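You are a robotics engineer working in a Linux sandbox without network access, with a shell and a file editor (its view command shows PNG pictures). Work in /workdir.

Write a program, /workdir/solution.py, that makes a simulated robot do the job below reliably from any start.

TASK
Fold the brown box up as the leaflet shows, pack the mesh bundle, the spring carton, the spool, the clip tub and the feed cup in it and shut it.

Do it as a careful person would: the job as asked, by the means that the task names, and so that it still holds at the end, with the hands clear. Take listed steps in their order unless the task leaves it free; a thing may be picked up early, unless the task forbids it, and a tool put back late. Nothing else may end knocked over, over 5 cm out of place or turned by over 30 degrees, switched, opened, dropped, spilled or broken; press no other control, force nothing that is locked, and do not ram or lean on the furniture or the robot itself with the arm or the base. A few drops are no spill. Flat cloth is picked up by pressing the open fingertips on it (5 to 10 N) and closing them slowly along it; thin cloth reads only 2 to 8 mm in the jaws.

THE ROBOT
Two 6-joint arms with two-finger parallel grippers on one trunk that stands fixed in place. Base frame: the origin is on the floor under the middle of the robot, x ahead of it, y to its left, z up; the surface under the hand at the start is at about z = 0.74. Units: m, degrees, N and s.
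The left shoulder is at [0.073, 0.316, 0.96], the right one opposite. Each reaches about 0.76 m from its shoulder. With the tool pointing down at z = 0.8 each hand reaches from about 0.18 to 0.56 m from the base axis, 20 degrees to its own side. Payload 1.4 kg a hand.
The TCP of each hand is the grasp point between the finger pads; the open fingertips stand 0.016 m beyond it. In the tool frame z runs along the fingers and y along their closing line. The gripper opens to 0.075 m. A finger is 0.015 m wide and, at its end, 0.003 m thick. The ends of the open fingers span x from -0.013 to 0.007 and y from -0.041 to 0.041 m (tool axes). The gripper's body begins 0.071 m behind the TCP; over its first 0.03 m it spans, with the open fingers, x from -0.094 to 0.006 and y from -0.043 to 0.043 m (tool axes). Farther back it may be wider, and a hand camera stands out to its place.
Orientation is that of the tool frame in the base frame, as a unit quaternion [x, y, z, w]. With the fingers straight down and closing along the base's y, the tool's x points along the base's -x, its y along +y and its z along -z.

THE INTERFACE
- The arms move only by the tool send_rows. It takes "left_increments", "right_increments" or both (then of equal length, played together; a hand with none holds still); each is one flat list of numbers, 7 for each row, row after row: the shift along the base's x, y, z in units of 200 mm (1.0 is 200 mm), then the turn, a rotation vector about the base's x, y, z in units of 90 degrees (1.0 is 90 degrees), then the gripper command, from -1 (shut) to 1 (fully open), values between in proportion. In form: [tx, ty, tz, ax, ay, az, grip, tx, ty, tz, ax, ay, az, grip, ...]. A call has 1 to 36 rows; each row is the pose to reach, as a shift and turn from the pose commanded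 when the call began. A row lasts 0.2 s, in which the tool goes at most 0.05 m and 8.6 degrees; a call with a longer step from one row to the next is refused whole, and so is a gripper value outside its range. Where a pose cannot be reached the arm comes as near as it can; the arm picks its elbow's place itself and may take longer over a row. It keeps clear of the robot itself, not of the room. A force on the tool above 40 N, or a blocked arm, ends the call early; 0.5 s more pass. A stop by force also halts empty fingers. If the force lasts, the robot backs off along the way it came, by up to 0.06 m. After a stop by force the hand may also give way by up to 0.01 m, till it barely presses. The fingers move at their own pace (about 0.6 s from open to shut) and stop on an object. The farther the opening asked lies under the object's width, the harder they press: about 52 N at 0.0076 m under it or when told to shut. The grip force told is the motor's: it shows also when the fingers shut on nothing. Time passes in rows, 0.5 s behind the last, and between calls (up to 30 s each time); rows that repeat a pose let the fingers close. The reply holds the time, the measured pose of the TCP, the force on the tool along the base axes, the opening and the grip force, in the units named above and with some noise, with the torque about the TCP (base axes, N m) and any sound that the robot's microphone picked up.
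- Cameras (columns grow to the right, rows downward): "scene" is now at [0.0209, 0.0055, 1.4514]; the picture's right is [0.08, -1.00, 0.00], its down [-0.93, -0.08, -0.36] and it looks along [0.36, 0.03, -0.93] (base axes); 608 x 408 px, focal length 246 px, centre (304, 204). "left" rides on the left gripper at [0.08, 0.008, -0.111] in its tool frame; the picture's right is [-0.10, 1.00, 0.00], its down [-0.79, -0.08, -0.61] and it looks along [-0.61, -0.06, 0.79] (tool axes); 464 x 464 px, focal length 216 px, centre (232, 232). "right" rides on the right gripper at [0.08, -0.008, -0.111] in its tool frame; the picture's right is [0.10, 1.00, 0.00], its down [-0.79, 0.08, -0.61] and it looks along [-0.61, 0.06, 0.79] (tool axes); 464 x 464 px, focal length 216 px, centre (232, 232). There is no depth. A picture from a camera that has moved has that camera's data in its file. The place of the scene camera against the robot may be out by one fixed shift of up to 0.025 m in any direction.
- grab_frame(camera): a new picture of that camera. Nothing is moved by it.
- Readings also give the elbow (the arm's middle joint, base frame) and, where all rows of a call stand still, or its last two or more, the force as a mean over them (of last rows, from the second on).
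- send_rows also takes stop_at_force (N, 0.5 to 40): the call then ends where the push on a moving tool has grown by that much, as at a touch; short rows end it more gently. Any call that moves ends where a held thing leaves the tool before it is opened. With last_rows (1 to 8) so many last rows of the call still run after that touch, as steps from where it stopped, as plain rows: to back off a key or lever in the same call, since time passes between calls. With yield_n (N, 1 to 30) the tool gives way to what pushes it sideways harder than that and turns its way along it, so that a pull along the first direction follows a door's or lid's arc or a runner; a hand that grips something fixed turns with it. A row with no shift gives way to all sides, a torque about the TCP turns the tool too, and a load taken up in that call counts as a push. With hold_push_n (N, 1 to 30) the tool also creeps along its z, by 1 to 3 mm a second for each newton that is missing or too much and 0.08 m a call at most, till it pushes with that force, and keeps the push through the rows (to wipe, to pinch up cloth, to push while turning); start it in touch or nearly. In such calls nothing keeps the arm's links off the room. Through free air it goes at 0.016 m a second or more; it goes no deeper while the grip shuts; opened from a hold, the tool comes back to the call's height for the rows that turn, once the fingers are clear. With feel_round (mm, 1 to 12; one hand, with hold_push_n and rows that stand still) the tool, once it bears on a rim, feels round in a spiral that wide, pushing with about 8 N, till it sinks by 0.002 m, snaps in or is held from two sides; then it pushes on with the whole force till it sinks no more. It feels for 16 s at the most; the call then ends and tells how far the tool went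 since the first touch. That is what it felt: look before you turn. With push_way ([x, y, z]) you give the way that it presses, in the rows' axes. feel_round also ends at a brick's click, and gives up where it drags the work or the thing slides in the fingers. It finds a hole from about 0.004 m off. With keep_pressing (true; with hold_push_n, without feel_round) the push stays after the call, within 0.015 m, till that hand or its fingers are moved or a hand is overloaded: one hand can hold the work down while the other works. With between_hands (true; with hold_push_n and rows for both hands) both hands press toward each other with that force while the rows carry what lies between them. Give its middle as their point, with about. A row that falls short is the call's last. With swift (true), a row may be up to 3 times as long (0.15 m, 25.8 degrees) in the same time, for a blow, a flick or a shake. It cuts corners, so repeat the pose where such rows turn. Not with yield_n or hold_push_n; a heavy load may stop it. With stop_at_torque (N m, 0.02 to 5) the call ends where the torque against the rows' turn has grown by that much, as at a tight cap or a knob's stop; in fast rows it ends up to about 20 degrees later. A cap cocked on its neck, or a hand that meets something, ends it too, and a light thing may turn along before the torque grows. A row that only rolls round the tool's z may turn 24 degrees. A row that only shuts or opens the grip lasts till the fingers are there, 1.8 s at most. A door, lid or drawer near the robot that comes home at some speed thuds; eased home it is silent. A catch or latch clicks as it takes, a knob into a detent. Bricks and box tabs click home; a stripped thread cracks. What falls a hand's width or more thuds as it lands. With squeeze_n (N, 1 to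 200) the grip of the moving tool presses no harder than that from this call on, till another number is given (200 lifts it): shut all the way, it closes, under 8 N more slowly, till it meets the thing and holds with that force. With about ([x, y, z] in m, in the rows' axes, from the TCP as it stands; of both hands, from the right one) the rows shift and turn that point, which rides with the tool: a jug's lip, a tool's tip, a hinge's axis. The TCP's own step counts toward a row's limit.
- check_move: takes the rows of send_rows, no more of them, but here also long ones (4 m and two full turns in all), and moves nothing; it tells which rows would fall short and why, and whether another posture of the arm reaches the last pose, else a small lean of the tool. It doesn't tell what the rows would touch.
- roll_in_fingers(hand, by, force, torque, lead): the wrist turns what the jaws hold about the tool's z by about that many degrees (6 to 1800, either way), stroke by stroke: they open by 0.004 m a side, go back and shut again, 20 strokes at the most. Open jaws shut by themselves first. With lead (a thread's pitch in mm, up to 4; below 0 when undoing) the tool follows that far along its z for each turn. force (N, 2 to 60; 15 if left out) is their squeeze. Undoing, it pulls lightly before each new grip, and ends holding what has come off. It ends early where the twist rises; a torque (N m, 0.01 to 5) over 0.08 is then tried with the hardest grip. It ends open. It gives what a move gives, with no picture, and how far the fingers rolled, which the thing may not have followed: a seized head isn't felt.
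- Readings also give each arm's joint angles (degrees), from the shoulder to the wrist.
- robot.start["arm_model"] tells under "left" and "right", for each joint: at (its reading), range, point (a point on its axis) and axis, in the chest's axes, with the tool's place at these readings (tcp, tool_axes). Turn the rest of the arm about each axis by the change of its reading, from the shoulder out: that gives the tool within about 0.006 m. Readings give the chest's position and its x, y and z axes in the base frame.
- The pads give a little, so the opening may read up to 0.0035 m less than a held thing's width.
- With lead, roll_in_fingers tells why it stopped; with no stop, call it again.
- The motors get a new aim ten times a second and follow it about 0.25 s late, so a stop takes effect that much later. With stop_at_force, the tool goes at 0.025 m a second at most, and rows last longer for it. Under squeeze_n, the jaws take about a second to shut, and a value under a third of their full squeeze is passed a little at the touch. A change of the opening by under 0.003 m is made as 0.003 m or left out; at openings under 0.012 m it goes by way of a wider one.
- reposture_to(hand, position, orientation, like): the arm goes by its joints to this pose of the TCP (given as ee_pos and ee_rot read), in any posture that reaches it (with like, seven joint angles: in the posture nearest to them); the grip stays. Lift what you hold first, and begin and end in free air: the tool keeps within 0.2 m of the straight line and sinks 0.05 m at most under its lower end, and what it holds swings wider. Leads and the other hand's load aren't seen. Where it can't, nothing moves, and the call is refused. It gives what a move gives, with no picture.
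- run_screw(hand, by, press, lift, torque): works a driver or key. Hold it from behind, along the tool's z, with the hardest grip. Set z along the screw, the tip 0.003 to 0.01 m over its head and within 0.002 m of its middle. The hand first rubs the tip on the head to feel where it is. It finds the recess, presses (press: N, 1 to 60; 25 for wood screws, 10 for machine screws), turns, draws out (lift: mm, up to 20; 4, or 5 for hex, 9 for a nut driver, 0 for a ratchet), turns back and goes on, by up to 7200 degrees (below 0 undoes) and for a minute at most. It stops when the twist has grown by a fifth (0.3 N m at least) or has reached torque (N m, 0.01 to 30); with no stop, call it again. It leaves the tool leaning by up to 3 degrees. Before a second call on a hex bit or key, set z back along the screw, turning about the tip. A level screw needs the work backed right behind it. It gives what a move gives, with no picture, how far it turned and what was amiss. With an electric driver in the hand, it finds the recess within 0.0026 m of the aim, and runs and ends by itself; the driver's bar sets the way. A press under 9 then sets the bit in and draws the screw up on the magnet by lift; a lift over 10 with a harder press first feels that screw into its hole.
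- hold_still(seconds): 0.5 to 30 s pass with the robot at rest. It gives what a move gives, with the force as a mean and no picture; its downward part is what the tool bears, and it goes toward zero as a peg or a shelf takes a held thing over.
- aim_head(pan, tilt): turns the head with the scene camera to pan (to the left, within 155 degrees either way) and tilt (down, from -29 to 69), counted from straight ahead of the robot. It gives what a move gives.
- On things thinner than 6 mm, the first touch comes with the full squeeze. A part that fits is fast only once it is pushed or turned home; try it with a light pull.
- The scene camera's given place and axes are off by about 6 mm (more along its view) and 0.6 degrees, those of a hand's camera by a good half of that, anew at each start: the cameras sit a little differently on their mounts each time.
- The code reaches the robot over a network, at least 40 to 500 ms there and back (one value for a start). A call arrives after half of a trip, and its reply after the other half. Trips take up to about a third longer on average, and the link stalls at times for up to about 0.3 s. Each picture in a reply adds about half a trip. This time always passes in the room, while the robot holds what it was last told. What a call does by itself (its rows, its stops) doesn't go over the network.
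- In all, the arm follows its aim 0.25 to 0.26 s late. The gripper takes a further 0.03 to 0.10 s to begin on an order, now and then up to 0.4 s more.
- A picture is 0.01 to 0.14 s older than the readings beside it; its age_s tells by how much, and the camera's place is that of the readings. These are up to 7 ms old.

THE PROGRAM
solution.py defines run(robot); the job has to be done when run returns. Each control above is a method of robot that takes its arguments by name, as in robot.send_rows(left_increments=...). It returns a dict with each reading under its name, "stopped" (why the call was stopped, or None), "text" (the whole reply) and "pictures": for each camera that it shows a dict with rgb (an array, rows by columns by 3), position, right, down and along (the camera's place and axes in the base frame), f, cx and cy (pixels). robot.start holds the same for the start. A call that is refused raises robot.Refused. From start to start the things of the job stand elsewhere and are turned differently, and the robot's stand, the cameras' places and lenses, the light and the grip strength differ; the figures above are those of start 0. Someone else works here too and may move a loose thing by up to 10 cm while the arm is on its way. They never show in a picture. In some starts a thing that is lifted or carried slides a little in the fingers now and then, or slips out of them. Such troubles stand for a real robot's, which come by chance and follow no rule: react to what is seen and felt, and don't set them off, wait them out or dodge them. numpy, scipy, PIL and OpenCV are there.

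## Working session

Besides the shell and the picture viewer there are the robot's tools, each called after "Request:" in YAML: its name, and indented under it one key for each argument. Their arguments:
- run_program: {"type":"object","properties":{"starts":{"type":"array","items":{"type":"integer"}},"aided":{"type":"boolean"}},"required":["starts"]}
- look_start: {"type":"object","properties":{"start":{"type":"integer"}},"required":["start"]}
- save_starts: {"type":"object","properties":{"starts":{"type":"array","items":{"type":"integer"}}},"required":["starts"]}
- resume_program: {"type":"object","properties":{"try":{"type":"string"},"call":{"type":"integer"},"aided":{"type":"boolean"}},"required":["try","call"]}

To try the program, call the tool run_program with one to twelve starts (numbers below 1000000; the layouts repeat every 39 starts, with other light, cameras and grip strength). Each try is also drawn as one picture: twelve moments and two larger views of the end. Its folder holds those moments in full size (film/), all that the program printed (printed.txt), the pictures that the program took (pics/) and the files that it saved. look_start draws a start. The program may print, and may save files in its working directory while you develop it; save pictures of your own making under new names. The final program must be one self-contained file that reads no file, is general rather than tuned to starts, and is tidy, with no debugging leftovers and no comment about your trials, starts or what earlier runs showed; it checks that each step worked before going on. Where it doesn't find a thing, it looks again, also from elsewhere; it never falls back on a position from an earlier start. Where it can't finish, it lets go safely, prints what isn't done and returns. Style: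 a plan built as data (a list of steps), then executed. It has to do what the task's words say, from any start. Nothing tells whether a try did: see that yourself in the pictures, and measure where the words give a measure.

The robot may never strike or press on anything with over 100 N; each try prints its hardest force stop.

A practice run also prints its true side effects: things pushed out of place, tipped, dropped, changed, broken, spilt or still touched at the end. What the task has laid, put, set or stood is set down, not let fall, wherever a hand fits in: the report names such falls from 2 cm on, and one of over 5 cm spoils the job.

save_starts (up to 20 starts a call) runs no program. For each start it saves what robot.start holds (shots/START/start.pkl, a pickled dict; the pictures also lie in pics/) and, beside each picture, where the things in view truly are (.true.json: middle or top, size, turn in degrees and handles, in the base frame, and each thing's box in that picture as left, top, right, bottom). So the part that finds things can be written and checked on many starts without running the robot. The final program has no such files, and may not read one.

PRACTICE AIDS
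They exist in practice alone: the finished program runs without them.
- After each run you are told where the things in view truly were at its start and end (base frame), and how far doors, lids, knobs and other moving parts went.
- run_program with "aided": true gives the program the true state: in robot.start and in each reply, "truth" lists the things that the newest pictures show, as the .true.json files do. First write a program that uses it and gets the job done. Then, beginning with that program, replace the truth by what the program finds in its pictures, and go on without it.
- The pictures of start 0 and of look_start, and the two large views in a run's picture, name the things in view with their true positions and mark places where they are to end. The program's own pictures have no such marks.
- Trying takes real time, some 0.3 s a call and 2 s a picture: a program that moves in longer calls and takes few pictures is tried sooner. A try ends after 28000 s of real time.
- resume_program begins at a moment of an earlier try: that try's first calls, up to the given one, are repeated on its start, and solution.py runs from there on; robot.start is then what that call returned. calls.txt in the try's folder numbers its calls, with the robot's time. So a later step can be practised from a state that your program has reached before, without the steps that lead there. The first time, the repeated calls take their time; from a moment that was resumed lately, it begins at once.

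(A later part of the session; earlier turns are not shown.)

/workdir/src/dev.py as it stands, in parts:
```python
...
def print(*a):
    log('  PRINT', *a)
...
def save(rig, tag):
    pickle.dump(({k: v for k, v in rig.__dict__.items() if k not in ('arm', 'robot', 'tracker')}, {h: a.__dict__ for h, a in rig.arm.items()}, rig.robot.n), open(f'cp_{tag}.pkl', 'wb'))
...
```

```bash
cd /workdir; cat src/10_rig.py; cat src/dev.py
```

```text
# ---------------------------------------------------------------- calibration and motion

OFFSET = {'left': slice(0, 6), 'right': slice(12, 18)}      # joint offsets, radians
MOUNT = {'left': slice(6, 12), 'right': slice(18, 24), 'scene': slice(24, 30)}
BOX = slice(30, 33)                                         # x, y, yaw
SLACK = np.array([0.125, 0.38])                              # farther from its aim than this, an arm counts as blocked


def wrench(push):
    """Forces, filled up with zero torques where they have none."""
    push = np.asarray(push, float)
    return push if push.shape[-1] == 6 else np.concatenate([push, 0 * push], -1)


def plate_room(T):
    """How far the robot, by its own reckoning, finds the hand's body from its plate; for a pose or an array of poses."""
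    body = T[..., :3, :] @ np.array([(x, y, z, 1) for x in (-0.094, 0.006) for y in (-0.06, 0.06) for z in (-0.071, -0.12)]).T
    return body[..., 0, :].min(-1) + np.maximum(0, body[..., 2, :].min(-1) - 0.9) - 0.171


class Rig:
    """The robot, with a running estimate of its own errors and of the box's place."""

    def __init__(self, robot):
        self.robot = robot
        self.arm = {h: Arm(robot.start, h) for h in HANDS}
        self.state = np.zeros(33 + len(HINGE))
        arm = [0.012] * 3 + [0.035] * 3 + [0.003] * 3 + [0.006] * 3
        self.cov = np.diag(np.square(arm + arm + [0.015] * 3 + [0.012] * 3 + [1, 1, 1] + [0.001] * len(HINGE)))
        self.q, self.play, self.read = {}, {h: np.zeros(6) for h in HANDS}, {}
        self.edge, self.middle, self.leaflet = 0.2, 0.0, np.array([1.0, 0, 0, 0])
        self.white, self.places, self.clicks, self.caution = {}, {}, 0, 0.015
        self.worked, self.fixed = set(), set()
        self.take(robot.start)
        self.aim = dict(self.read)
        self.lead = {h: np.zeros(6) for h in HANDS}
        self.goal = {h: self.tool(h) for h in HANDS}
        self.grip = {h: 0.075 for h in HANDS}
        self.push = {h: np.zeros(6) for h in HANDS}
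        self.adrift = set(HANDS)

    def take(self, reply):
        """Note the readings of a reply."""
        self.reply = reply
        self.clicks += sum(line.count('click') for line in reply.get('text', '').split('\n') if line.startswith('heard'))
        for h in HANDS:
            self.read[h] = pose(reply[h + '_ee_pos'], Rotation.from_quat(reply[h + '_ee_rot']).as_matrix())
            q = self.arm[h].ik(self.read[h], np.array(reply[h + '_joint angles'])[JOINTS], 4)[0]
            self.play[h] = np.clip(self.play[h] - (q - self.q.get(h, q)), -PLAY, PLAY)
            self.q[h] = q
        return reply

    def error(self, h, q, state=None):
        """True joint angles minus read ones, backlash apart."""
        return np.degrees((self.state if state is None else state)[OFFSET[h]]) + self.arm[h].sag(q)

    def tool(self, h, state=None):
        """Where the tool truly is."""
        return self.arm[h].fk(self.q[h] + self.play[h] + self.error(h, self.q[h], state))

    def force(self, h):
        return np.array(self.reply[h + '_ft_force'])

    def width(self, h):
        return self.reply[h + '_grip_width']

    def box(self, state=None):
        return flat_pose((self.state if state is None else state)[BOX])

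    def angle(self, name):
        return np.degrees(self.state[HINGE[name]])

    def expect(self, angles):
        for name, angle in angles.items():
            self.state[HINGE[name]] = np.radians(angle)

    def fix(self, angles):
        """Take these folds as known from now on."""
        self.expect(angles)
        self.fixed |= set(angles)
        for index in map(HINGE.get, angles):
            self.cov[index] = self.cov[:, index] = 0
            self.cov[index, index] = 1e-4

    def doubt(self, part, spread):
        """Allow for a change in this part of the estimate."""
        index = np.arange(len(self.state))[part]
        self.cov[index, index] += np.square(spread)

    def camera(self, shot, state=None):
        """Where a picture was truly taken from."""
        state = self.state if state is None else state
        mount = nudged(np.eye(4), state[MOUNT[shot.name]])
        if shot.name == 'scene':
            return shot.given @ mount
        arm = self.arm[shot.name]
        true = arm.fk(shot.q + shot.play + self.error(shot.name, shot.q, state))
        return true @ inv(arm.fk(shot.q)) @ shot.given @ mount

    def look(self, name):
        return Shot(self, name, self.robot.grab_frame(camera=name)['pictures'][name])

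    def send(self, aims, grips, loose=False, stops=0, **options):
        """Play lists of aims (poses as the robot reads them), 36 rows a call. A stop is a failure, unless it is
        only the other hand's or, with loose, the robot's finding that something has left the fingers."""
        aims, grips = {h: list(aims[h]) for h in aims}, {h: list(grips[h]) for h in aims}
        while any(aims.values()):
            self.fill_in(aims, grips)
            rows = {h + '_increments': [float(v) for T, grip in zip(aims[h][:36], grips[h]) for v in np.r_[
                twist_to(self.aim[h], T) / np.repeat([0.2, np.pi / 2], 3), np.clip(grip / 0.0375 - 1, -1, 1)]] for h in aims}
            reply = self.take(self.robot.send_rows(**rows, **options))
            stopped = reply['stopped'] or next((words for words in ('out of reach', 'leant on something') if words in reply['text']), None)
            self.caution += 0.012 * ('leant on something' in reply['text'])
            row = re.search(r'row (\d+)', stopped or '')
            done = int(row.group(1)) if row else min(36, *map(len, aims.values()))
            for h in aims:
                self.aim[h], self.grip[h] = aims[h][done - 1], grips[h][done - 1]
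                aims[h], grips[h] = aims[h][done:], grips[h][done:]
            if stopped:
                stops += 1
                harmless = loose and 'left the tool' in stopped or ' hand)' in stopped and not any(h + ' hand)' in stopped for h in aims)
                for h, back in self.after_stop(stopped, aims, harmless and stops < 8).items():
                    if h in aims:
                        aims[h], grips[h] = back + aims[h], [self.grip[h] + 0.003 * (stops > 1)] * len(back) + grips[h]
                    else:
                        self.send({h: back}, {h: [self.grip[h]] * len(back)}, loose, stops)

    def after_stop(self, stopped, moving, carry_on):
        """A stop sets the aims to where the hands are. Tells the ways back to the former aims."""
        ways, self.adrift = {}, set(HANDS)
        for h in HANDS:
            if h in moving or h + ' hand)' in stopped or np.linalg.norm(self.force(h)) < 0.5 * np.linalg.norm(self.push[h][:3]):
                ways[h] = [nudged(self.read[h], k / 6 * twist_to(self.read[h], self.aim[h])) for k in range(1, 7)]
                self.aim[h] = self.read[h]
                if not carry_on:
                    self.goal[h], self.lead[h], self.push[h] = self.tool(h), np.zeros(6), np.zeros(6)
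        if not carry_on:
            raise Failed(stopped)
        return ways

    def fill_in(self, aims, grips):
        """Put rows between aims that lie farther apart than a row can go."""
        k = 0
        while k < len(next(iter(aims.values()))):
            before = {h: aims[h][k - 1] if k else self.aim[h] for h in aims}
            moves = {h: twist_to(before[h], aims[h][k]) for h in aims}
            if any(np.linalg.norm(m[:3]) > 0.047 or np.linalg.norm(m[3:]) > 0.138 for m in moves.values()):
                for h in aims:
                    aims[h].insert(k, nudged(before[h], moves[h] / 2))
                    grips[h].insert(k, grips[h][k])
            else:
                k += 1

    def allowed(self, h, q):
        """The aim for these joint angles, kept within what the robot accepts."""
        arm = self.arm[h]
        aim = arm.fk(np.clip(q, arm.low + 1, arm.high - 1))
        return shifted(aim, max(0, -plate_room(aim)) * X)

    def anchor_aim(self, h):
        """After a stop the robot's aim is not known exactly: set it anew. The hand must be in free air."""
        if h in self.adrift:
            try:
                self.take(self.robot.reposture_to(hand=h, position=list(self.aim[h][:3, 3]), like=self.reply[h + '_joint angles'],
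                                                  orientation=list(Rotation.from_matrix(self.aim[h][:3, :3]).as_quat())))
                self.adrift.discard(h)
            except self.robot.Refused:
                pass

    def follow(self, paths, grips=None, pushes=None, step=0.03, rest=1, lead=True, **options):
        """Take each hand through its list of true poses; the lists are played together."""
        paths = {h: [self.goal[h]] + list(path) for h, path in paths.items()}
        grips = {h: np.broadcast_to((grips or {}).get(h, self.grip[h]), len(paths[h]) - 1) for h in paths}
        pushes = {h: np.vstack([self.push[h], np.broadcast_to(wrench((pushes or {}).get(h, np.zeros(3))), (len(paths[h]) - 1, 6))])
                  for h in paths}
        aims, widths = {h: [] for h in paths}, {h: [] for h in paths}
        q = {h: self.arm[h].ik(self.goal[h], self.q[h])[0] for h in paths}
        for k in range(len(next(iter(grips.values())))):
            moves = {h: twist_to(path[k], path[k + 1]) for h, path in paths.items()}
            count = max(max(np.linalg.norm(m[:3]) / step, np.linalg.norm(m[3:]) / min(0.115, 8 * step),
                            np.linalg.norm((pushes[h][k + 1] - pushes[h][k]) * [1, 1, 1, 5, 5, 5]) / 3) for h, m in moves.items())
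            for share in np.linspace(0, 1, max(1, int(np.ceil(count))) + 1)[1:]:
                for h in paths:
                    new = self.arm[h].ik(nudged(paths[h][k], share * moves[h]), q[h])[0]
                    if lead:
                        self.lead[h] = np.clip(self.lead[h] + 3 * (new - q[h]) * FRICTION, -FRICTION - PLAY, FRICTION + PLAY)
                    q[h] = new
                    strain = self.arm[h].strain(new, pushes[h][k] + share * (pushes[h][k + 1] - pushes[h][k]))
                    if np.any(strain):
                        lag = twist_to(self.arm[h].fk(new), self.arm[h].fk(new + strain)).reshape(2, 3)
                        strain /= max(1, *np.linalg.norm(lag, axis=1) / SLACK)
                    aims[h].append(self.allowed(h, new - self.error(h, new) + self.lead[h] + strain))
                    widths[h].append(grips[h][k])
        for h in paths:
            aims[h] += aims[h][-1:] * rest
            widths[h] += widths[h][-1:] * rest
            self.goal[h], self.push[h] = paths[h][-1], pushes[h][-1]
        self.send(aims, widths, **options)

    def go(self, h, *path, grip=None, push=(0, 0, 0), **options):
        self.follow({h: path}, None if grip is None else {h: grip}, {h: push}, **options)

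    def gap(self, h, path, other=None):
        """The least distance between this arm on a path and the other arm."""
        mine = self.arm[h].balls(np.array(path)).reshape(-1, 1, 4)
        its = self.arm[OTHER[h]].balls(self.goal[OTHER[h]] if other is None else other)
        return (np.linalg.norm(mine[..., :3] - its[:, :3], axis=-1) - mine[..., 3] - its[:, 3]).min()

    def clearance(self, h, path):
        """The least distance of the hand on a path from the robot's plate and from the leaflet, and of the arm from the walls."""
        x, y, z, radius = np.moveaxis(self.arm[h].balls(np.array(path)), -1, 0)
        foot, skew, right, left = self.leaflet
        hand = np.arange(x.shape[-1]) <= len(HAND_BALLS)
        plate = np.hypot(np.maximum(0, x - 0.15), np.maximum(0, abs(z - 0.87) - 0.02))
        leaflet = np.linalg.norm(np.maximum(0, [0.87 * (foot + skew * y - x) + 0.5 * (z - TABLE), right - y, y - left]), axis=0)
        wall = HALF_TABLE - abs(y - self.middle) - self.caution
        return min((np.minimum(plate, leaflet) - radius)[..., hand].min(), (wall - radius).min(), plate_room(np.array(path)).min() - 0.008)

    def ease(self, h, path):
        """How much room a path leaves to joint limits and obstacles: 10 is ample, below 0 too little."""
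        return min(10, self.arm[h].room(path), 500 * self.gap(h, path), 3 + 500 * self.clearance(h, path))

    def travel(self, h, T, height=0.1, grip=None, step=0.04):
        """Go up to this height over the table, across, round the other arm if need be, and down to T."""
        def raised(T):
            return shifted(T, max(0, TABLE + height - T[2, 3]) * Z)

        def sweep(A, B):
            first, last = arm.posture(A)[0], arm.posture(B)[0]
            return [raised(arm.fk(q)) for q in np.linspace(first, last, 2 + int(abs(last - first).max() / 5.5))[1:-1]] + [B]

        arm, start, end, ways = self.arm[h], raised(self.goal[h]), raised(T), []
        if h in self.adrift:
            self.go(h, start, rest=0)
            self.anchor_aim(h)
        for aside in (0, 0.06, 0.12, 0.2):
            stops = [start] + [shifted(A, aside * unit([-0.4, SIDE[h], 0])) for A in (start, end) if aside] + [end]
            way = [start] + [P for A, B in zip(stops, stops[1:]) for P in sweep(A, B)]
            ways.append((min(0.02, self.gap(h, way), 0.015 + self.clearance(h, way)), -aside, way))
        self.go(h, *max(ways, key=lambda w: w[:2])[2], T, grip=grip, step=step, loose=True)

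    def force_along(self, h, path, grips, points, most=14, gain=0.9):
        """Take a point of the tool along a path, pushing harder wherever it falls behind."""
        force = self.push[h][:3]
        for T, grip, point in zip(path, np.broadcast_to(grips, len(path)), np.broadcast_to(points, (len(path), 3))):
            push = np.r_[force, np.cross(T[:3, :3] @ (point - TIP), force)]
            self.go(h, T, grip=grip, push=push, step=0.012, rest=0, loose=True)
            J = self.arm[h].jacobian(self.q[h], point)[:3]
            miss = apply(T, point) - apply(self.tool(h), point)
            force = force + gain * np.linalg.solve(J / STIFFNESS @ J.T, miss)
            force *= min(1, most / np.linalg.norm(force))

    def settle(self, h, within=0.001, rounds=3):
        """Work off what friction has left of the way to the goal."""
        arm, weight = self.arm[h], np.repeat([1, 0.05], 3)
        for _ in range(rounds):
            miss = weight * twist_to(self.tool(h), self.goal[h])
            if np.linalg.norm(miss[:3]) < within:
                break
            J = weight[:, None] * np.radians(arm.jacobian(self.q[h]))
            need = np.linalg.solve(J.T @ J + 3e-7 * np.eye(6), J.T @ miss)
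            aim = arm.ik(self.aim[h], self.q[h])[0]
            ahead = aim - self.q[h]
            slack = np.where(ahead * need < 0, -ahead + np.sign(need) * 0.6 * FRICTION, 0) * (abs(need) > 0.12)
            aim = aim + need / max(1, abs(need).max() / 1.2) + slack
            true = arm.ik(self.goal[h], self.q[h])[0]
            self.lead[h] = aim - true + self.error(h, true)
            self.send({h: [self.allowed(h, aim)] * 2}, {h: [self.grip[h]] * 2})


import pickle, sys, os, time, glob, traceback
< truncated lines 274-321 >
...rue_state(rig.robot.truth); names = [n for n, _, _ in loose]
    off = '' if P is None else ' '.join(f'{v:.0f}' for v in np.r_[(rig.state[BOX] - P)[:2] * 1000]) + f' {(np.degrees(rig.state[32] - P[2]) + 180) % 360 - 180:.1f}'
    rig.told = getattr(rig, 'told', {})
    show = [k for k in HINGE if k in names or k in ang and (abs(ang[k] - rig.angle(k)) > 3.5 or abs(ang[k] - rig.told.get(k, 0)) > 2.5)]
    rig.told.update({k: ang[k] for k in show if k in ang})
    log(f'  {rig.robot.n} {shot.name[0]}', '' if ok else 'NOFIT', *rig.quality, f'({rig.state[30]*1000:.0f} {rig.state[31]*1000:.0f} {np.degrees(rig.state[32]):.0f})', f'e[{off}]',
        *[f'{short(k)}={rig.angle(k):.0f}' + (f'/{ang[k]:.0f}' if k in ang else '') for k in show])
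    if RESCUE:
        for k in ang:
            if abs(ang[k] - rig.angle(k)) > 6: rig.expect({k: ang[k]})
    return ok
_take = Rig.take
def take(rig, reply):
    _take(rig, reply); rig.reply = {k: v for k, v in reply.items() if k not in ('pictures', 'truth')}
    return reply
Rig.take = take
_look = Rig.look
def look(rig, name):
    pic = rig.robot.grab_frame(camera=name)['pictures'][name]; shot = Shot(rig, name, pic); shot.picture = pic
    return shot
Rig.look = look
_find = find_thing
def find_thing(rig, shot, thing, centre, reach, floor=0.0):
    p, q = _find(rig, shot, thing, centre, reach, floor)
    if reach > 0.04:
        if reach < 0.2: dump(rig, shot, 'th', thing.name, (centre, reach, floor))
        t = rig.robot.truth.get(thing.name)
        log(f'  {rig.robot.n} {shot.name[0]} {thing.name[:6]} q{q:.2f}', np.round(p[:2] * 1000).astype(int), '' if t is None else f"e{np.round((p[:2] - t['centre'][:2]) * 1000).astype(int)}" + ('' if thing.round else f" {(np.degrees(p[2]) - t['yaw'] + 90) % 180 - 90:.0f}") + (f" tilt {t['tilt']}" if t.get('tilt') else ''))
    return p, q
_table = find_table
def find_table(rig, shot):
    _table(rig, shot); log('  table', round(rig.edge * 1000), round(rig.middle * 1000), np.round(rig.leaflet * 1000).astype(int), round(work_place(rig)[0] * 1000))
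_send = Rig.send
def send(rig, aims, grips, *a, **kw):
    try: _send(rig, aims, grips, *a, **kw)
    finally:
        for h in aims:
            m = twist_to(rig.read[h], aims[h][-1]); a, b = np.linalg.norm(m[:3]) * 1000, np.degrees(np.linalg.norm(m[3:]))
            if a > 122 or b > 23: log(f'   lag {rig.robot.n} {a:.0f} {b:.0f}', np.round(np.linalg.norm(rig.force(h))))
        if TRACE:
            for h in aims: trace(rig, h)
Rig.send = send
def trace(rig, h, tag=''):
    g = rig.width(h); T = inv(rig.box()) @ rig.tool(h); P, ang = true_state(rig.robot.truth)
    a, b = (apply(T, TIP + [0, s * g / 2, 0]) * 1000 for s in (1, -1)); rig.told = getattr(rig, 'told', {})
    new = {k: v for k, v in ang.items() if abs(v - rig.told.get(k, 0)) > (0.4 if k == "wall top" and v > 60 else 1.5)}; rig.told.update(new)
    if P is not None and np.abs((P - getattr(rig, 'P0', 0)) * [1, 1, 0.15]).max() > 0.0015: rig.P0 = P; tag += ' B%.0f,%.0f,%.1f' % (P[0] * 1e3, P[1] * 1e3, np.degrees(P[2]) % 360)
    if rig.push[OTHER[h]].any(): tag += ' H%d' % np.linalg.norm(rig.force(OTHER[h]))
    log('   ', rig.robot.n, tag, h[0], a, *([b] if g > .001 else []), 'g', round(g * 1000, 1), round(rig.reply[h + '_grasp_force']), 'roll', round(np.degrees(np.arcsin(T[2, 1]))), 'F', np.round(rig.box()[:3, :3].T @ rig.force(h)).astype(int), *[f'{short(k)}={v:.0f}' for k, v in new.items()])
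def dev_run(robot, first=0, last=99, run=None):
    rig = load(robot, run, first) if run else Rig(Counted(robot))
    def wrap(k, text, action):
        def f(rig, *a):
            if getattr(rig, 'at_step', -1) != k or k == first and not hasattr(f, 'x'):
                f.x = 1; rig.at_step = k; save(rig, k); log(f'#{k} {text} @{rig.robot.n} t{rig.robot.t:.0f}')
            action(rig, *a)
        return f
    try: execute(rig, [(t, wrap(k, t, act), *a) for k, (t, act, *a) in enumerate(PLAN) if first <= k <= last])
    except Exception: log(traceback.format_exc()[-900:])
    save(rig, last + 1); log(f'#end @{rig.robot.n} t{rig.robot.t:.0f} pics {rig.robot.pics}')
```

```bash
cd /workdir; cat m.py; cut -c1-260 runs/141_start244/calls.txt | sed -n 72,108p | tr '\n' ';'; python3 - <<'E'
from PIL import Image
d='runs/141_start244/pics/'
names=['081_scene','086_left','089_left','103_left','106_scene','108_left','121_scene','123_left']
ims=[Image.open(d+n+'.png').convert('RGB') for n in names]
W=Image.new('RGB',(4*464,2*464))
for i,im in enumerate(ims):
    im=im.resize((464,int(im.height*464/im.width)))
    W.paste(im,((i%4)*464,(i//4)*464))
W.save('m.png')
E
```

```text
#!/usr/bin/env python3
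"""m.py RUN cols scale name... : montage of a run's pictures (hand pictures turned 180)"""
import sys,glob,cv2,numpy as np
run=sorted(glob.glob(f'/workdir/runs/{sys.argv[1]}*'))[-1]; cols=int(sys.argv[2]); sc=float(sys.argv[3])
fs=[]
for n in sys.argv[4:]:
    crop=None
    if '@' in n: n,c=n.split('@'); crop=[int(x) for x in c.split(',')]
    fs+=[(f,crop) for f in sorted(glob.glob(f'{run}/pics/{n}*.png')) or sorted(glob.glob(f'{run}/{n}*.png')) or sorted(glob.glob(f'{run}/{n}*.jpg'))]
ims=[]
for f,c in fs:
    im=cv2.imread(f)
    if im.shape[:2]==(464,464): im=im[::-1,::-1]
    if c: im=im[c[1]:c[3],c[0]:c[2]]
    im=cv2.resize(im,None,fx=sc,fy=sc,interpolation=cv2.INTER_CUBIC if sc>1 else cv2.INTER_AREA)
    cv2.putText(im,f.split('/')[-1][:-4],(3,14),0,0.5,(0,255,255),1); ims.append(im)
H=max(i.shape[0] for i in ims);W=max(i.shape[1] for i in ims)
o=np.zeros((H*(-(-len(ims)//cols)),W*min(cols,len(ims)),3),np.uint8)
for k,i in enumerate(ims): o[H*(k//cols):H*(k//cols)+i.shape[0],W*(k%cols):W*(k%cols)+i.shape[1]]=i
cv2.imwrite('/workdir/pics/m.png',o);print(o.shape)
72 169.6 s send_rows;73 174.9 s send_rows;74 176.4 s send_rows;75 177.6 s send_rows;76 178.8 s send_rows;77 180.1 s send_rows;78 182.5 s send_rows;79 183.6 s send_rows;80 185.2 s send_rows;81 187.7 s send_rows;82 188.0 s grab_frame;83 193.2 s send_rows;84 193.6 s grab_frame;85 198.5 s send_rows;86 198.8 s grab_frame;87 201.9 s send_rows;88 203.1 s send_rows;89 204.5 s send_rows;90 207.8 s send_rows;91 211.0 s send_rows;92 215.8 s send_rows;93 217.4 s send_rows;94 218.5 s send_rows;95 219.5 s reposture_to;96 224.2 s send_rows;97 224.6 s grab_frame;98 227.7 s send_rows;99 228.0 s grab_frame;100 231.1 s send_rows;101 232.1 s send_rows;102 233.2 s reposture_to;103 235.6 s send_rows;104 236.0 s grab_frame;105 238.7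 s send_rows;106 242.6 s send_rows;107 242.9 s grab_frame;108 247.0 s send_rows;
```

View /workdir/m.png

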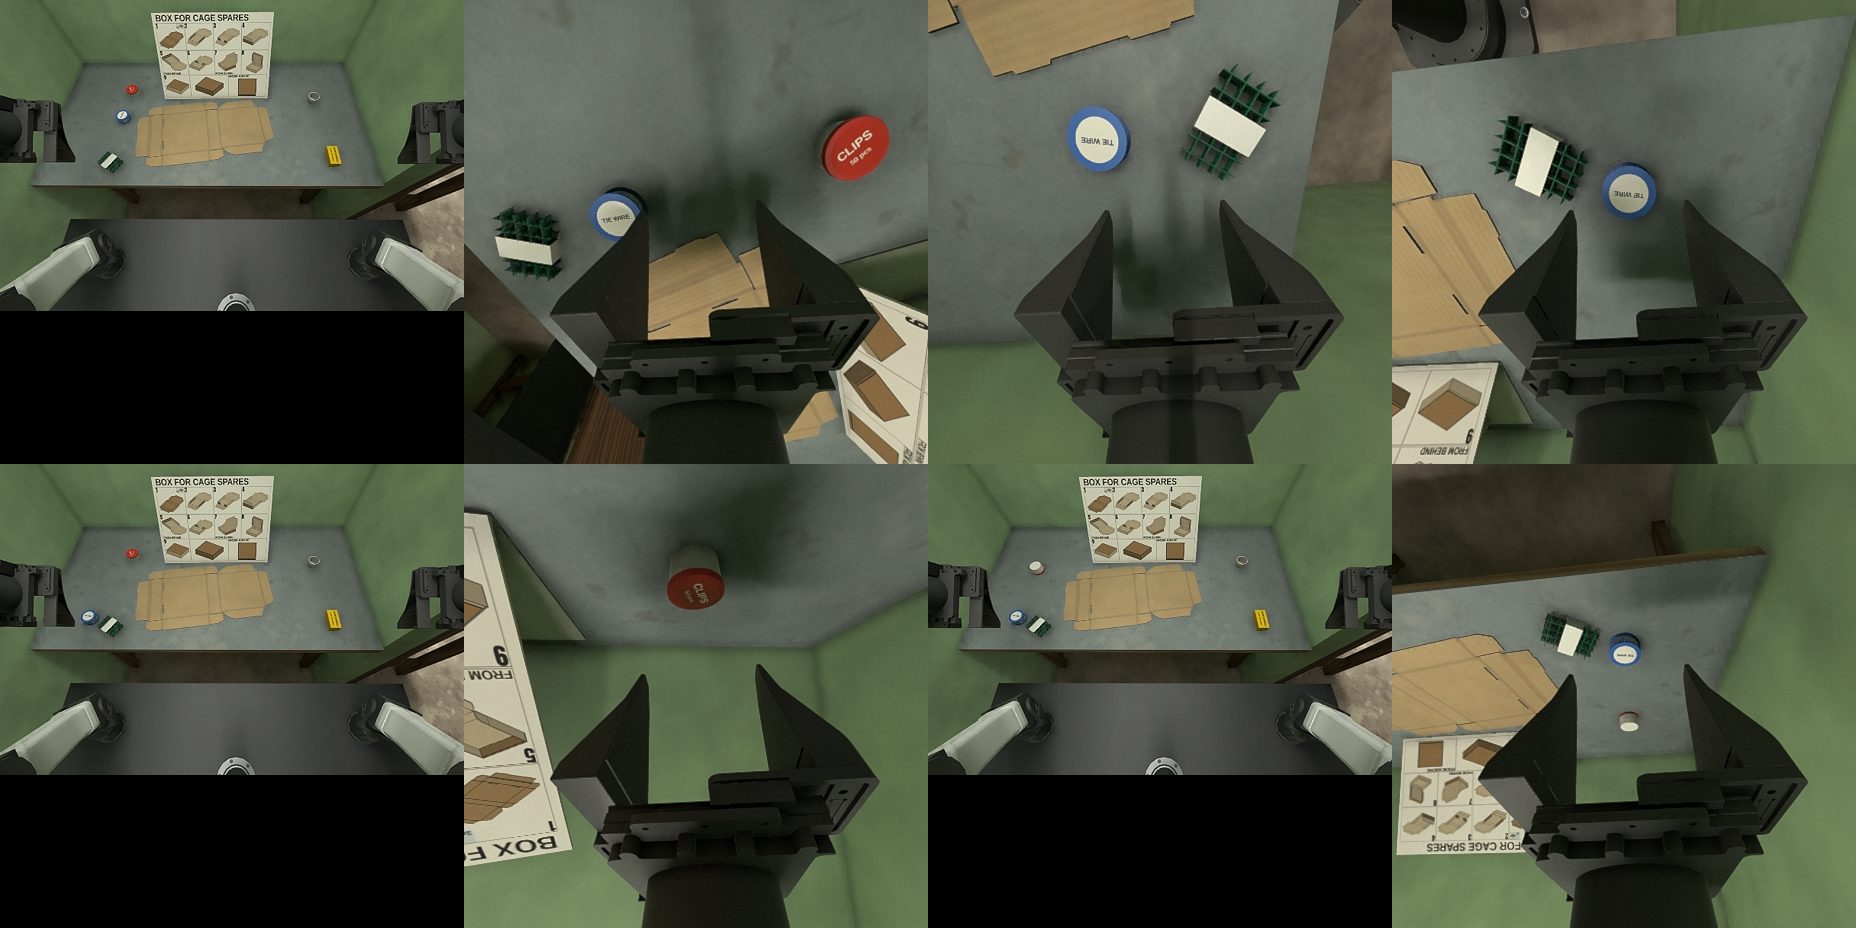

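```bash
cd /workdir; cat > solution.py <<'E'
def run(robot):
    print(robot.start['text'][:900])
    r = robot.grab_frame(camera='left')
    print([t for t in r.get('truth', []) if 'tub' in str(t)])
    r = robot.grab_frame(camera='scene')
    print([t for t in r.get('truth', []) if 'tub' in str(t)])
E
cat mk.sh fin.sh; cat src/30_moves.py
```

```text
#!/bin/bash
cd /workdir; cat src/[0-9]*.py src/dev.py $1 > solution.py; python3 -m py_compile solution.py
#!/bin/bash
# final build: no dev parts
cd /workdir; cat src/[0-9]*.py | grep -v -e 'rig.tracker, rig.quality' -e 'self.last = panel' > solution.py; python3 -m py_compile solution.py


# ---------------------------------------------------------------- common moves

HOME = {h: pose([0.235, 0.365 * SIDE[h], 1.07], rot(Y, -25) @ DOWN) for h in HANDS}


def tool_at(tip, R):
    return pose(tip - R @ TIP, R)


def wrench_at(T, point, force):
    return np.r_[force, np.cross(point - apply(T, TIP), force)]


def hand_for(rig, y):
    """The hand on the side of the box's lid (y > 0) or of its front."""
    return 'left' if y * rig.box()[1, 1] > 0 else 'right'


def headroom(rig):
    """A height at which the fingertips pass over the box."""
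    return max(0.085, 0.04 + max(corners[:, 2].max() for corners in panel_corners(rig.state[FOLDS])))


def park(rig, *hands):
    for h in hands:
        if np.linalg.norm(twist_to(rig.goal[h], HOME[h])) > 0.001:
            rig.travel(h, HOME[h], headroom(rig) if h == hand_for(rig, 1) else 0.1)


def withdraw(rig, h, far=0.08):
    """Take the load off a hand and draw it back along its fingers."""
    T = rig.goal[h]
    rig.go(h, T, shifted(T, 0.006 * Z), shifted(T, 0.01 * Z - far * T[:3, 2]), loose=True)


def leaning(rig, y, lean):
    """The hand leaning toward the box's lid (y > 0) or front, with its camera toward the robot."""
    across = rig.box()[:3, 0]
    return rot(across, -lean * np.sign(y)) @ axes(-Z, -np.sign(across[0]) * across)


def bear_down(rig, h, T, opening, force):
    park(rig, OTHER[h])
    rig.travel(h, shifted(T, 0.012 * Z), 0.09, opening)
    rig.go(h, T, T, push=[np.zeros(3), -force * Z], step=0.006)


def pin_lid(rig):
    """Hold the flat lid down with the shut fingers."""
    bear_down(rig, hand_for(rig, 1), tool_at(apply(rig.box(), [0, 0.22, 0]), leaning(rig, 1, 35)), 0.0, 20)


def hold_base(rig, y, lean, force):
    """Hold the base down with the open fingers, leaning away from the other hand."""
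    box = rig.box()
    R = box[:3, :3] @ rot(X, -lean * np.sign(y)) @ axes(-Z, np.sign(y) * Y)
    bear_down(rig, hand_for(rig, y), tool_at(apply(box, [0, y, 0]), R), 0.075, force)


def observe(rig, camera, *loose):
    """Bring the estimate of the box up to date; loose is as for fit_box."""
    rig.doubt(BOX, [0.003, 0.003, 0.02])
    rig.doubt([HINGE[name] for name in HINGE if rig.angle(name) > 3 and name not in rig.fixed], 0.03)
    rig.doubt([HINGE[name] for name, _, _ in loose], 0.5)
    shot = rig.look(camera)
    if fit_box(rig, shot, loose):
        return
    rig.doubt(BOX, [0.05, 0.05, 0.3])
    wide = shot if camera == 'scene' else rig.look('scene')
    before, rig.state[BOX] = rig.state[BOX].copy(), match_box(rig, wide, 0.13, np.arange(-40, 41, 2))
    found = fit_box(rig, wide, loose)
    if not found:
        rig.state[BOX] = before
    if not (camera != 'scene' and fit_box(rig, shot, loose) or found):
        raise Failed('the box is not to be made out')


# ---------------------------------------------------------------- looking round

def find_blank(rig):
    """Move the arms out of view, and find the blank and the table's edge."""
    rig.follow({h: [HOME[h]] for h in HANDS}, step=0.04)
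    rig.take(rig.robot.aim_head(pan=0, tilt=62))
    shot = rig.look('scene')
    rig.state[BOX] = 0.42, 0.05, 0
    rig.state[BOX] = match_box(rig, shot, 0.3, np.r_[-60:61:3, 120:241:3])
    if not fit_box(rig, shot):
        raise Failed('the blank is not to be made out')
    find_table(rig, shot)


def calibrate(rig, h):
    """Look at the blank from several sides, to learn where this hand truly is."""
    s, fitted = SIDE[h], 0
    rig.look(h)
    middle = np.r_[np.clip(rig.state[BOX][0], 0.35, 0.46), rig.state[BOX][1], TABLE]
    for shift, yaw, lean in (((-0.04, 0.06, 0.15), 45, (0, -10)), ((-0.03, 0.02, 0.08), 90, (-20, 0)), ((-0.05, -0.04, 0.08), 10, (-25, 0)),
                             ((0, 0, 0.08), 50, (10, -25)), ((-0.05, 0.05, 0.07), 110, (0, 0))):
        T = pose(middle + np.multiply(shift, [1, s, 1]), turn(np.radians([lean[0] * s, lean[1], 0])) @ rot(Z, -s * yaw) @ DOWN)
        while rig.arm[h].room([T]) < 3 and T[0, 3] > 0.25:
            T = shifted(T, 0.01 * unit((rig.arm[h].points[0] - T[:3, 3]) * [1, 1, 0]))
        rig.travel(h, T, 0.07)
        shot = rig.look(h)
        fitted += fitted > 0 and fit_box(rig, shot) or fit_box(rig, shot, (), match_box(rig, shot, 0.12, np.arange(-12, 13, 1.5)))
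    park(rig, h)
    if fitted < 4:
        observe(rig, 'scene')
        raise Failed('the %s hand does not see the blank well' % h)


def facing(rig):
    """1 when the lid lies to the robot's left, else -1."""
    return 1 if np.cos(rig.state[BOX][2]) > 0 else -1


def named(rig, name):
    """The panel that 'near' or 'far' in its name stands for."""
    near, far = HANDS[::facing(rig)]
    return name.replace('near', near).replace('far', far)


def work_place(rig):
    """Where both hands can best work on the blank: near the robot and short of the leaflet. A far side or wing that
    is the next to be folded needs room for a finger beyond it, a near one needs the table under its crease."""
    toward, kind = facing(rig), 'lid wing' if rig.angle('front wall') > 80 else 'side'
    rim, inset = np.vstack(panel_corners(rig.state[FOLDS])), 0.078
    if rig.angle(named(rig, 'far ' + kind)) < 45:
        rim = np.vstack([rim, [toward * 0.148, 0, 0] if kind == 'side' else [toward * 0.135, 0.215, 0]])
    elif rig.angle(named(rig, 'near ' + kind)) < 45:
        inset = 0.103
    across = 0.25 * rig.middle - 0.11 * toward
    x, y = toward * rim[:, 0], toward * rim[:, 1] + across
    foot, skew, right, left = rig.leaflet
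    room = foot + skew * y - x - 0.005 + np.maximum(0, np.maximum(right - y, y - left) - 0.03)
    return np.array([min(max(0.39, rig.edge + inset), room.min()), across, np.pi * (toward < 0)])


def packing_place(rig):
    return np.array([min(max(0.33, rig.edge + 0.078), work_place(rig)[0]), 0.3 * rig.middle, work_place(rig)[2]])


def way_to(rig, place):
    """The box's places on a slide to this one; it turns about the middle of the blank."""
    start, middle = rig.state[BOX], np.array([0, 0.075, 0])
    ends = apply(flat_pose(start), middle), apply(flat_pose(place), middle)
    yaws = start[2] + np.linspace(0, 1, 8) * ((place[2] - start[2] + np.pi) % (2 * np.pi) - np.pi)
    return np.array([np.r_[(point - turn(yaw * Z) @ middle)[:2], yaw] for point, yaw in zip(np.linspace(*ends, 8), yaws)])


def is_at(rig, place, within):
    way = way_to(rig, place)
    return np.linalg.norm((way[-1] - way[0]) * [1, 1, 0.15 * (rig.angle('back wall') < 10)]) < within


def drag_box(rig, place):
    """Slide the box under the shut fingers of one hand, or of both where it has to turn.
    The hand with the longer way presses the harder."""
    def path(h, y, lean, yaw):
        boxes = [flat_pose(p) for p in way_to(rig, place)]
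        tip = apply(boxes[4], [0, y, 0])
        hold = inv(boxes[4]) @ tool_at(tip, rot(np.cross(tip - rig.arm[h].points[0], Z), lean) @ rot(Z, yaw) @ DOWN)
        return [box @ hold for box in boxes]

    def ease(h, *hold):
        mine = path(h, *hold)
        gaps = [500 * rig.gap(h, [mine[k]], path(other, *its)[k]) for other, its in holds.items() for k in (0, -1)]
        return min([12, rig.arm[h].room(mine), 500 * rig.clearance(h, mine)] + gaps)
    flat, holds = rig.angle('back wall') < 10, {}
    if flat and abs(way_to(rig, place)[-1, 2] - rig.state[BOX][2]) > 0.055:
        bare = max(rig.angle(side + ' side') for side in HANDS) < 10
        choices = [[(hand_for(rig, y), y) for y in ys[not bare:]] for ys in ((0.275, 0.24, 0.19), (-0.07, -0.04, -0.01))]
    else:
        place = np.r_[place[:2], rig.state[BOX][2]]
        choices = [[(h, y) for y in (0.02, 0.2) for h in HANDS] if flat else [(hand_for(rig, -1), -0.01)]]
    for spots in choices:
        h, *hold = max([(*spot, lean, yaw) for spot in spots for lean in (10, 0, 22, 35) for yaw in (0, 40, -40, 80, -80)],
                       key=lambda choice: ease(*choice))
        holds[h] = hold
    park(rig, *[h for h in HANDS if h not in holds or len(holds) > 1])
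    for h in holds:
        rig.travel(h, shifted(path(h, *holds[h])[0], 0.06 * Z), 0.1, 0.075)
        if h == next(iter(holds)):
            observe(rig, h)
    paths = {h: path(h, *holds[h]) for h in holds}
    length = {h: 0.01 + np.linalg.norm(apply(paths[h][-1], TIP) - apply(paths[h][0], TIP)) for h in holds}
    force = {h: np.clip(23 * length[h] / sum(length.values()), 5, 15) for h in holds}
    rig.follow({h: [shifted(paths[h][0], 0.012 * Z)] for h in holds}, dict.fromkeys(holds, 0.0), rest=2)
    rig.follow({h: paths[h][:1] * 2 for h in holds}, pushes={h: [np.zeros(3), -force[h] * Z] for h in holds}, step=0.006)
    friction = {h: 0.25 * force[h] for h in holds}

    def left_to(h, k):
        return (apply(paths[h][k], TIP) - apply(rig.tool(h), TIP)) * [1, 1, 0]
    for k in (1, 2, 3, 4, 5, 6, 7, 7, 7):
        ways = {h: left_to(h, k) / max(0.004, np.linalg.norm(left_to(h, k))) for h in holds}
        if max(np.linalg.norm(left_to(h, k)) for h in holds) > 0.003:
            pushes = {h: friction[h] * ways[h] - force[h] * Z for h in holds}
            rig.follow({h: [rig.goal[h], paths[h][k]] for h in holds}, pushes=pushes, step=0.012)
            friction = {h: np.clip(friction[h] + 150 * left_to(h, k) @ ways[h], 1, 0.55 * force[h]) for h in holds}
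    whole = way_to(rig, place)[-1] - rig.state[BOX]
    rig.state[BOX] += whole - np.mean([left_to(h, 7) for h in holds], 0)
    rig.doubt(BOX, 0.005 + 0.2 * abs(whole))
    rig.follow({h: [rig.tool(h)] for h in holds}, pushes={h: -force[h] * Z for h in holds}, rest=0, step=0.006)
    rig.follow({h: [rig.goal[h], shifted(rig.goal[h], 0.006 * Z), shifted(rig.goal[h], 0.06 * Z)] for h in holds})
    park(rig, *HANDS)
    observe(rig, 'scene')


def slide_box(rig, where):
    """Bring the box to the place that where tells."""
    for within in (0.013, 0.013, 0.018):
        if not is_at(rig, where(rig), within):
            drag_box(rig, where(rig))
    if not is_at(rig, where(rig), 0.028):
        raise Failed('the box does not follow')
```

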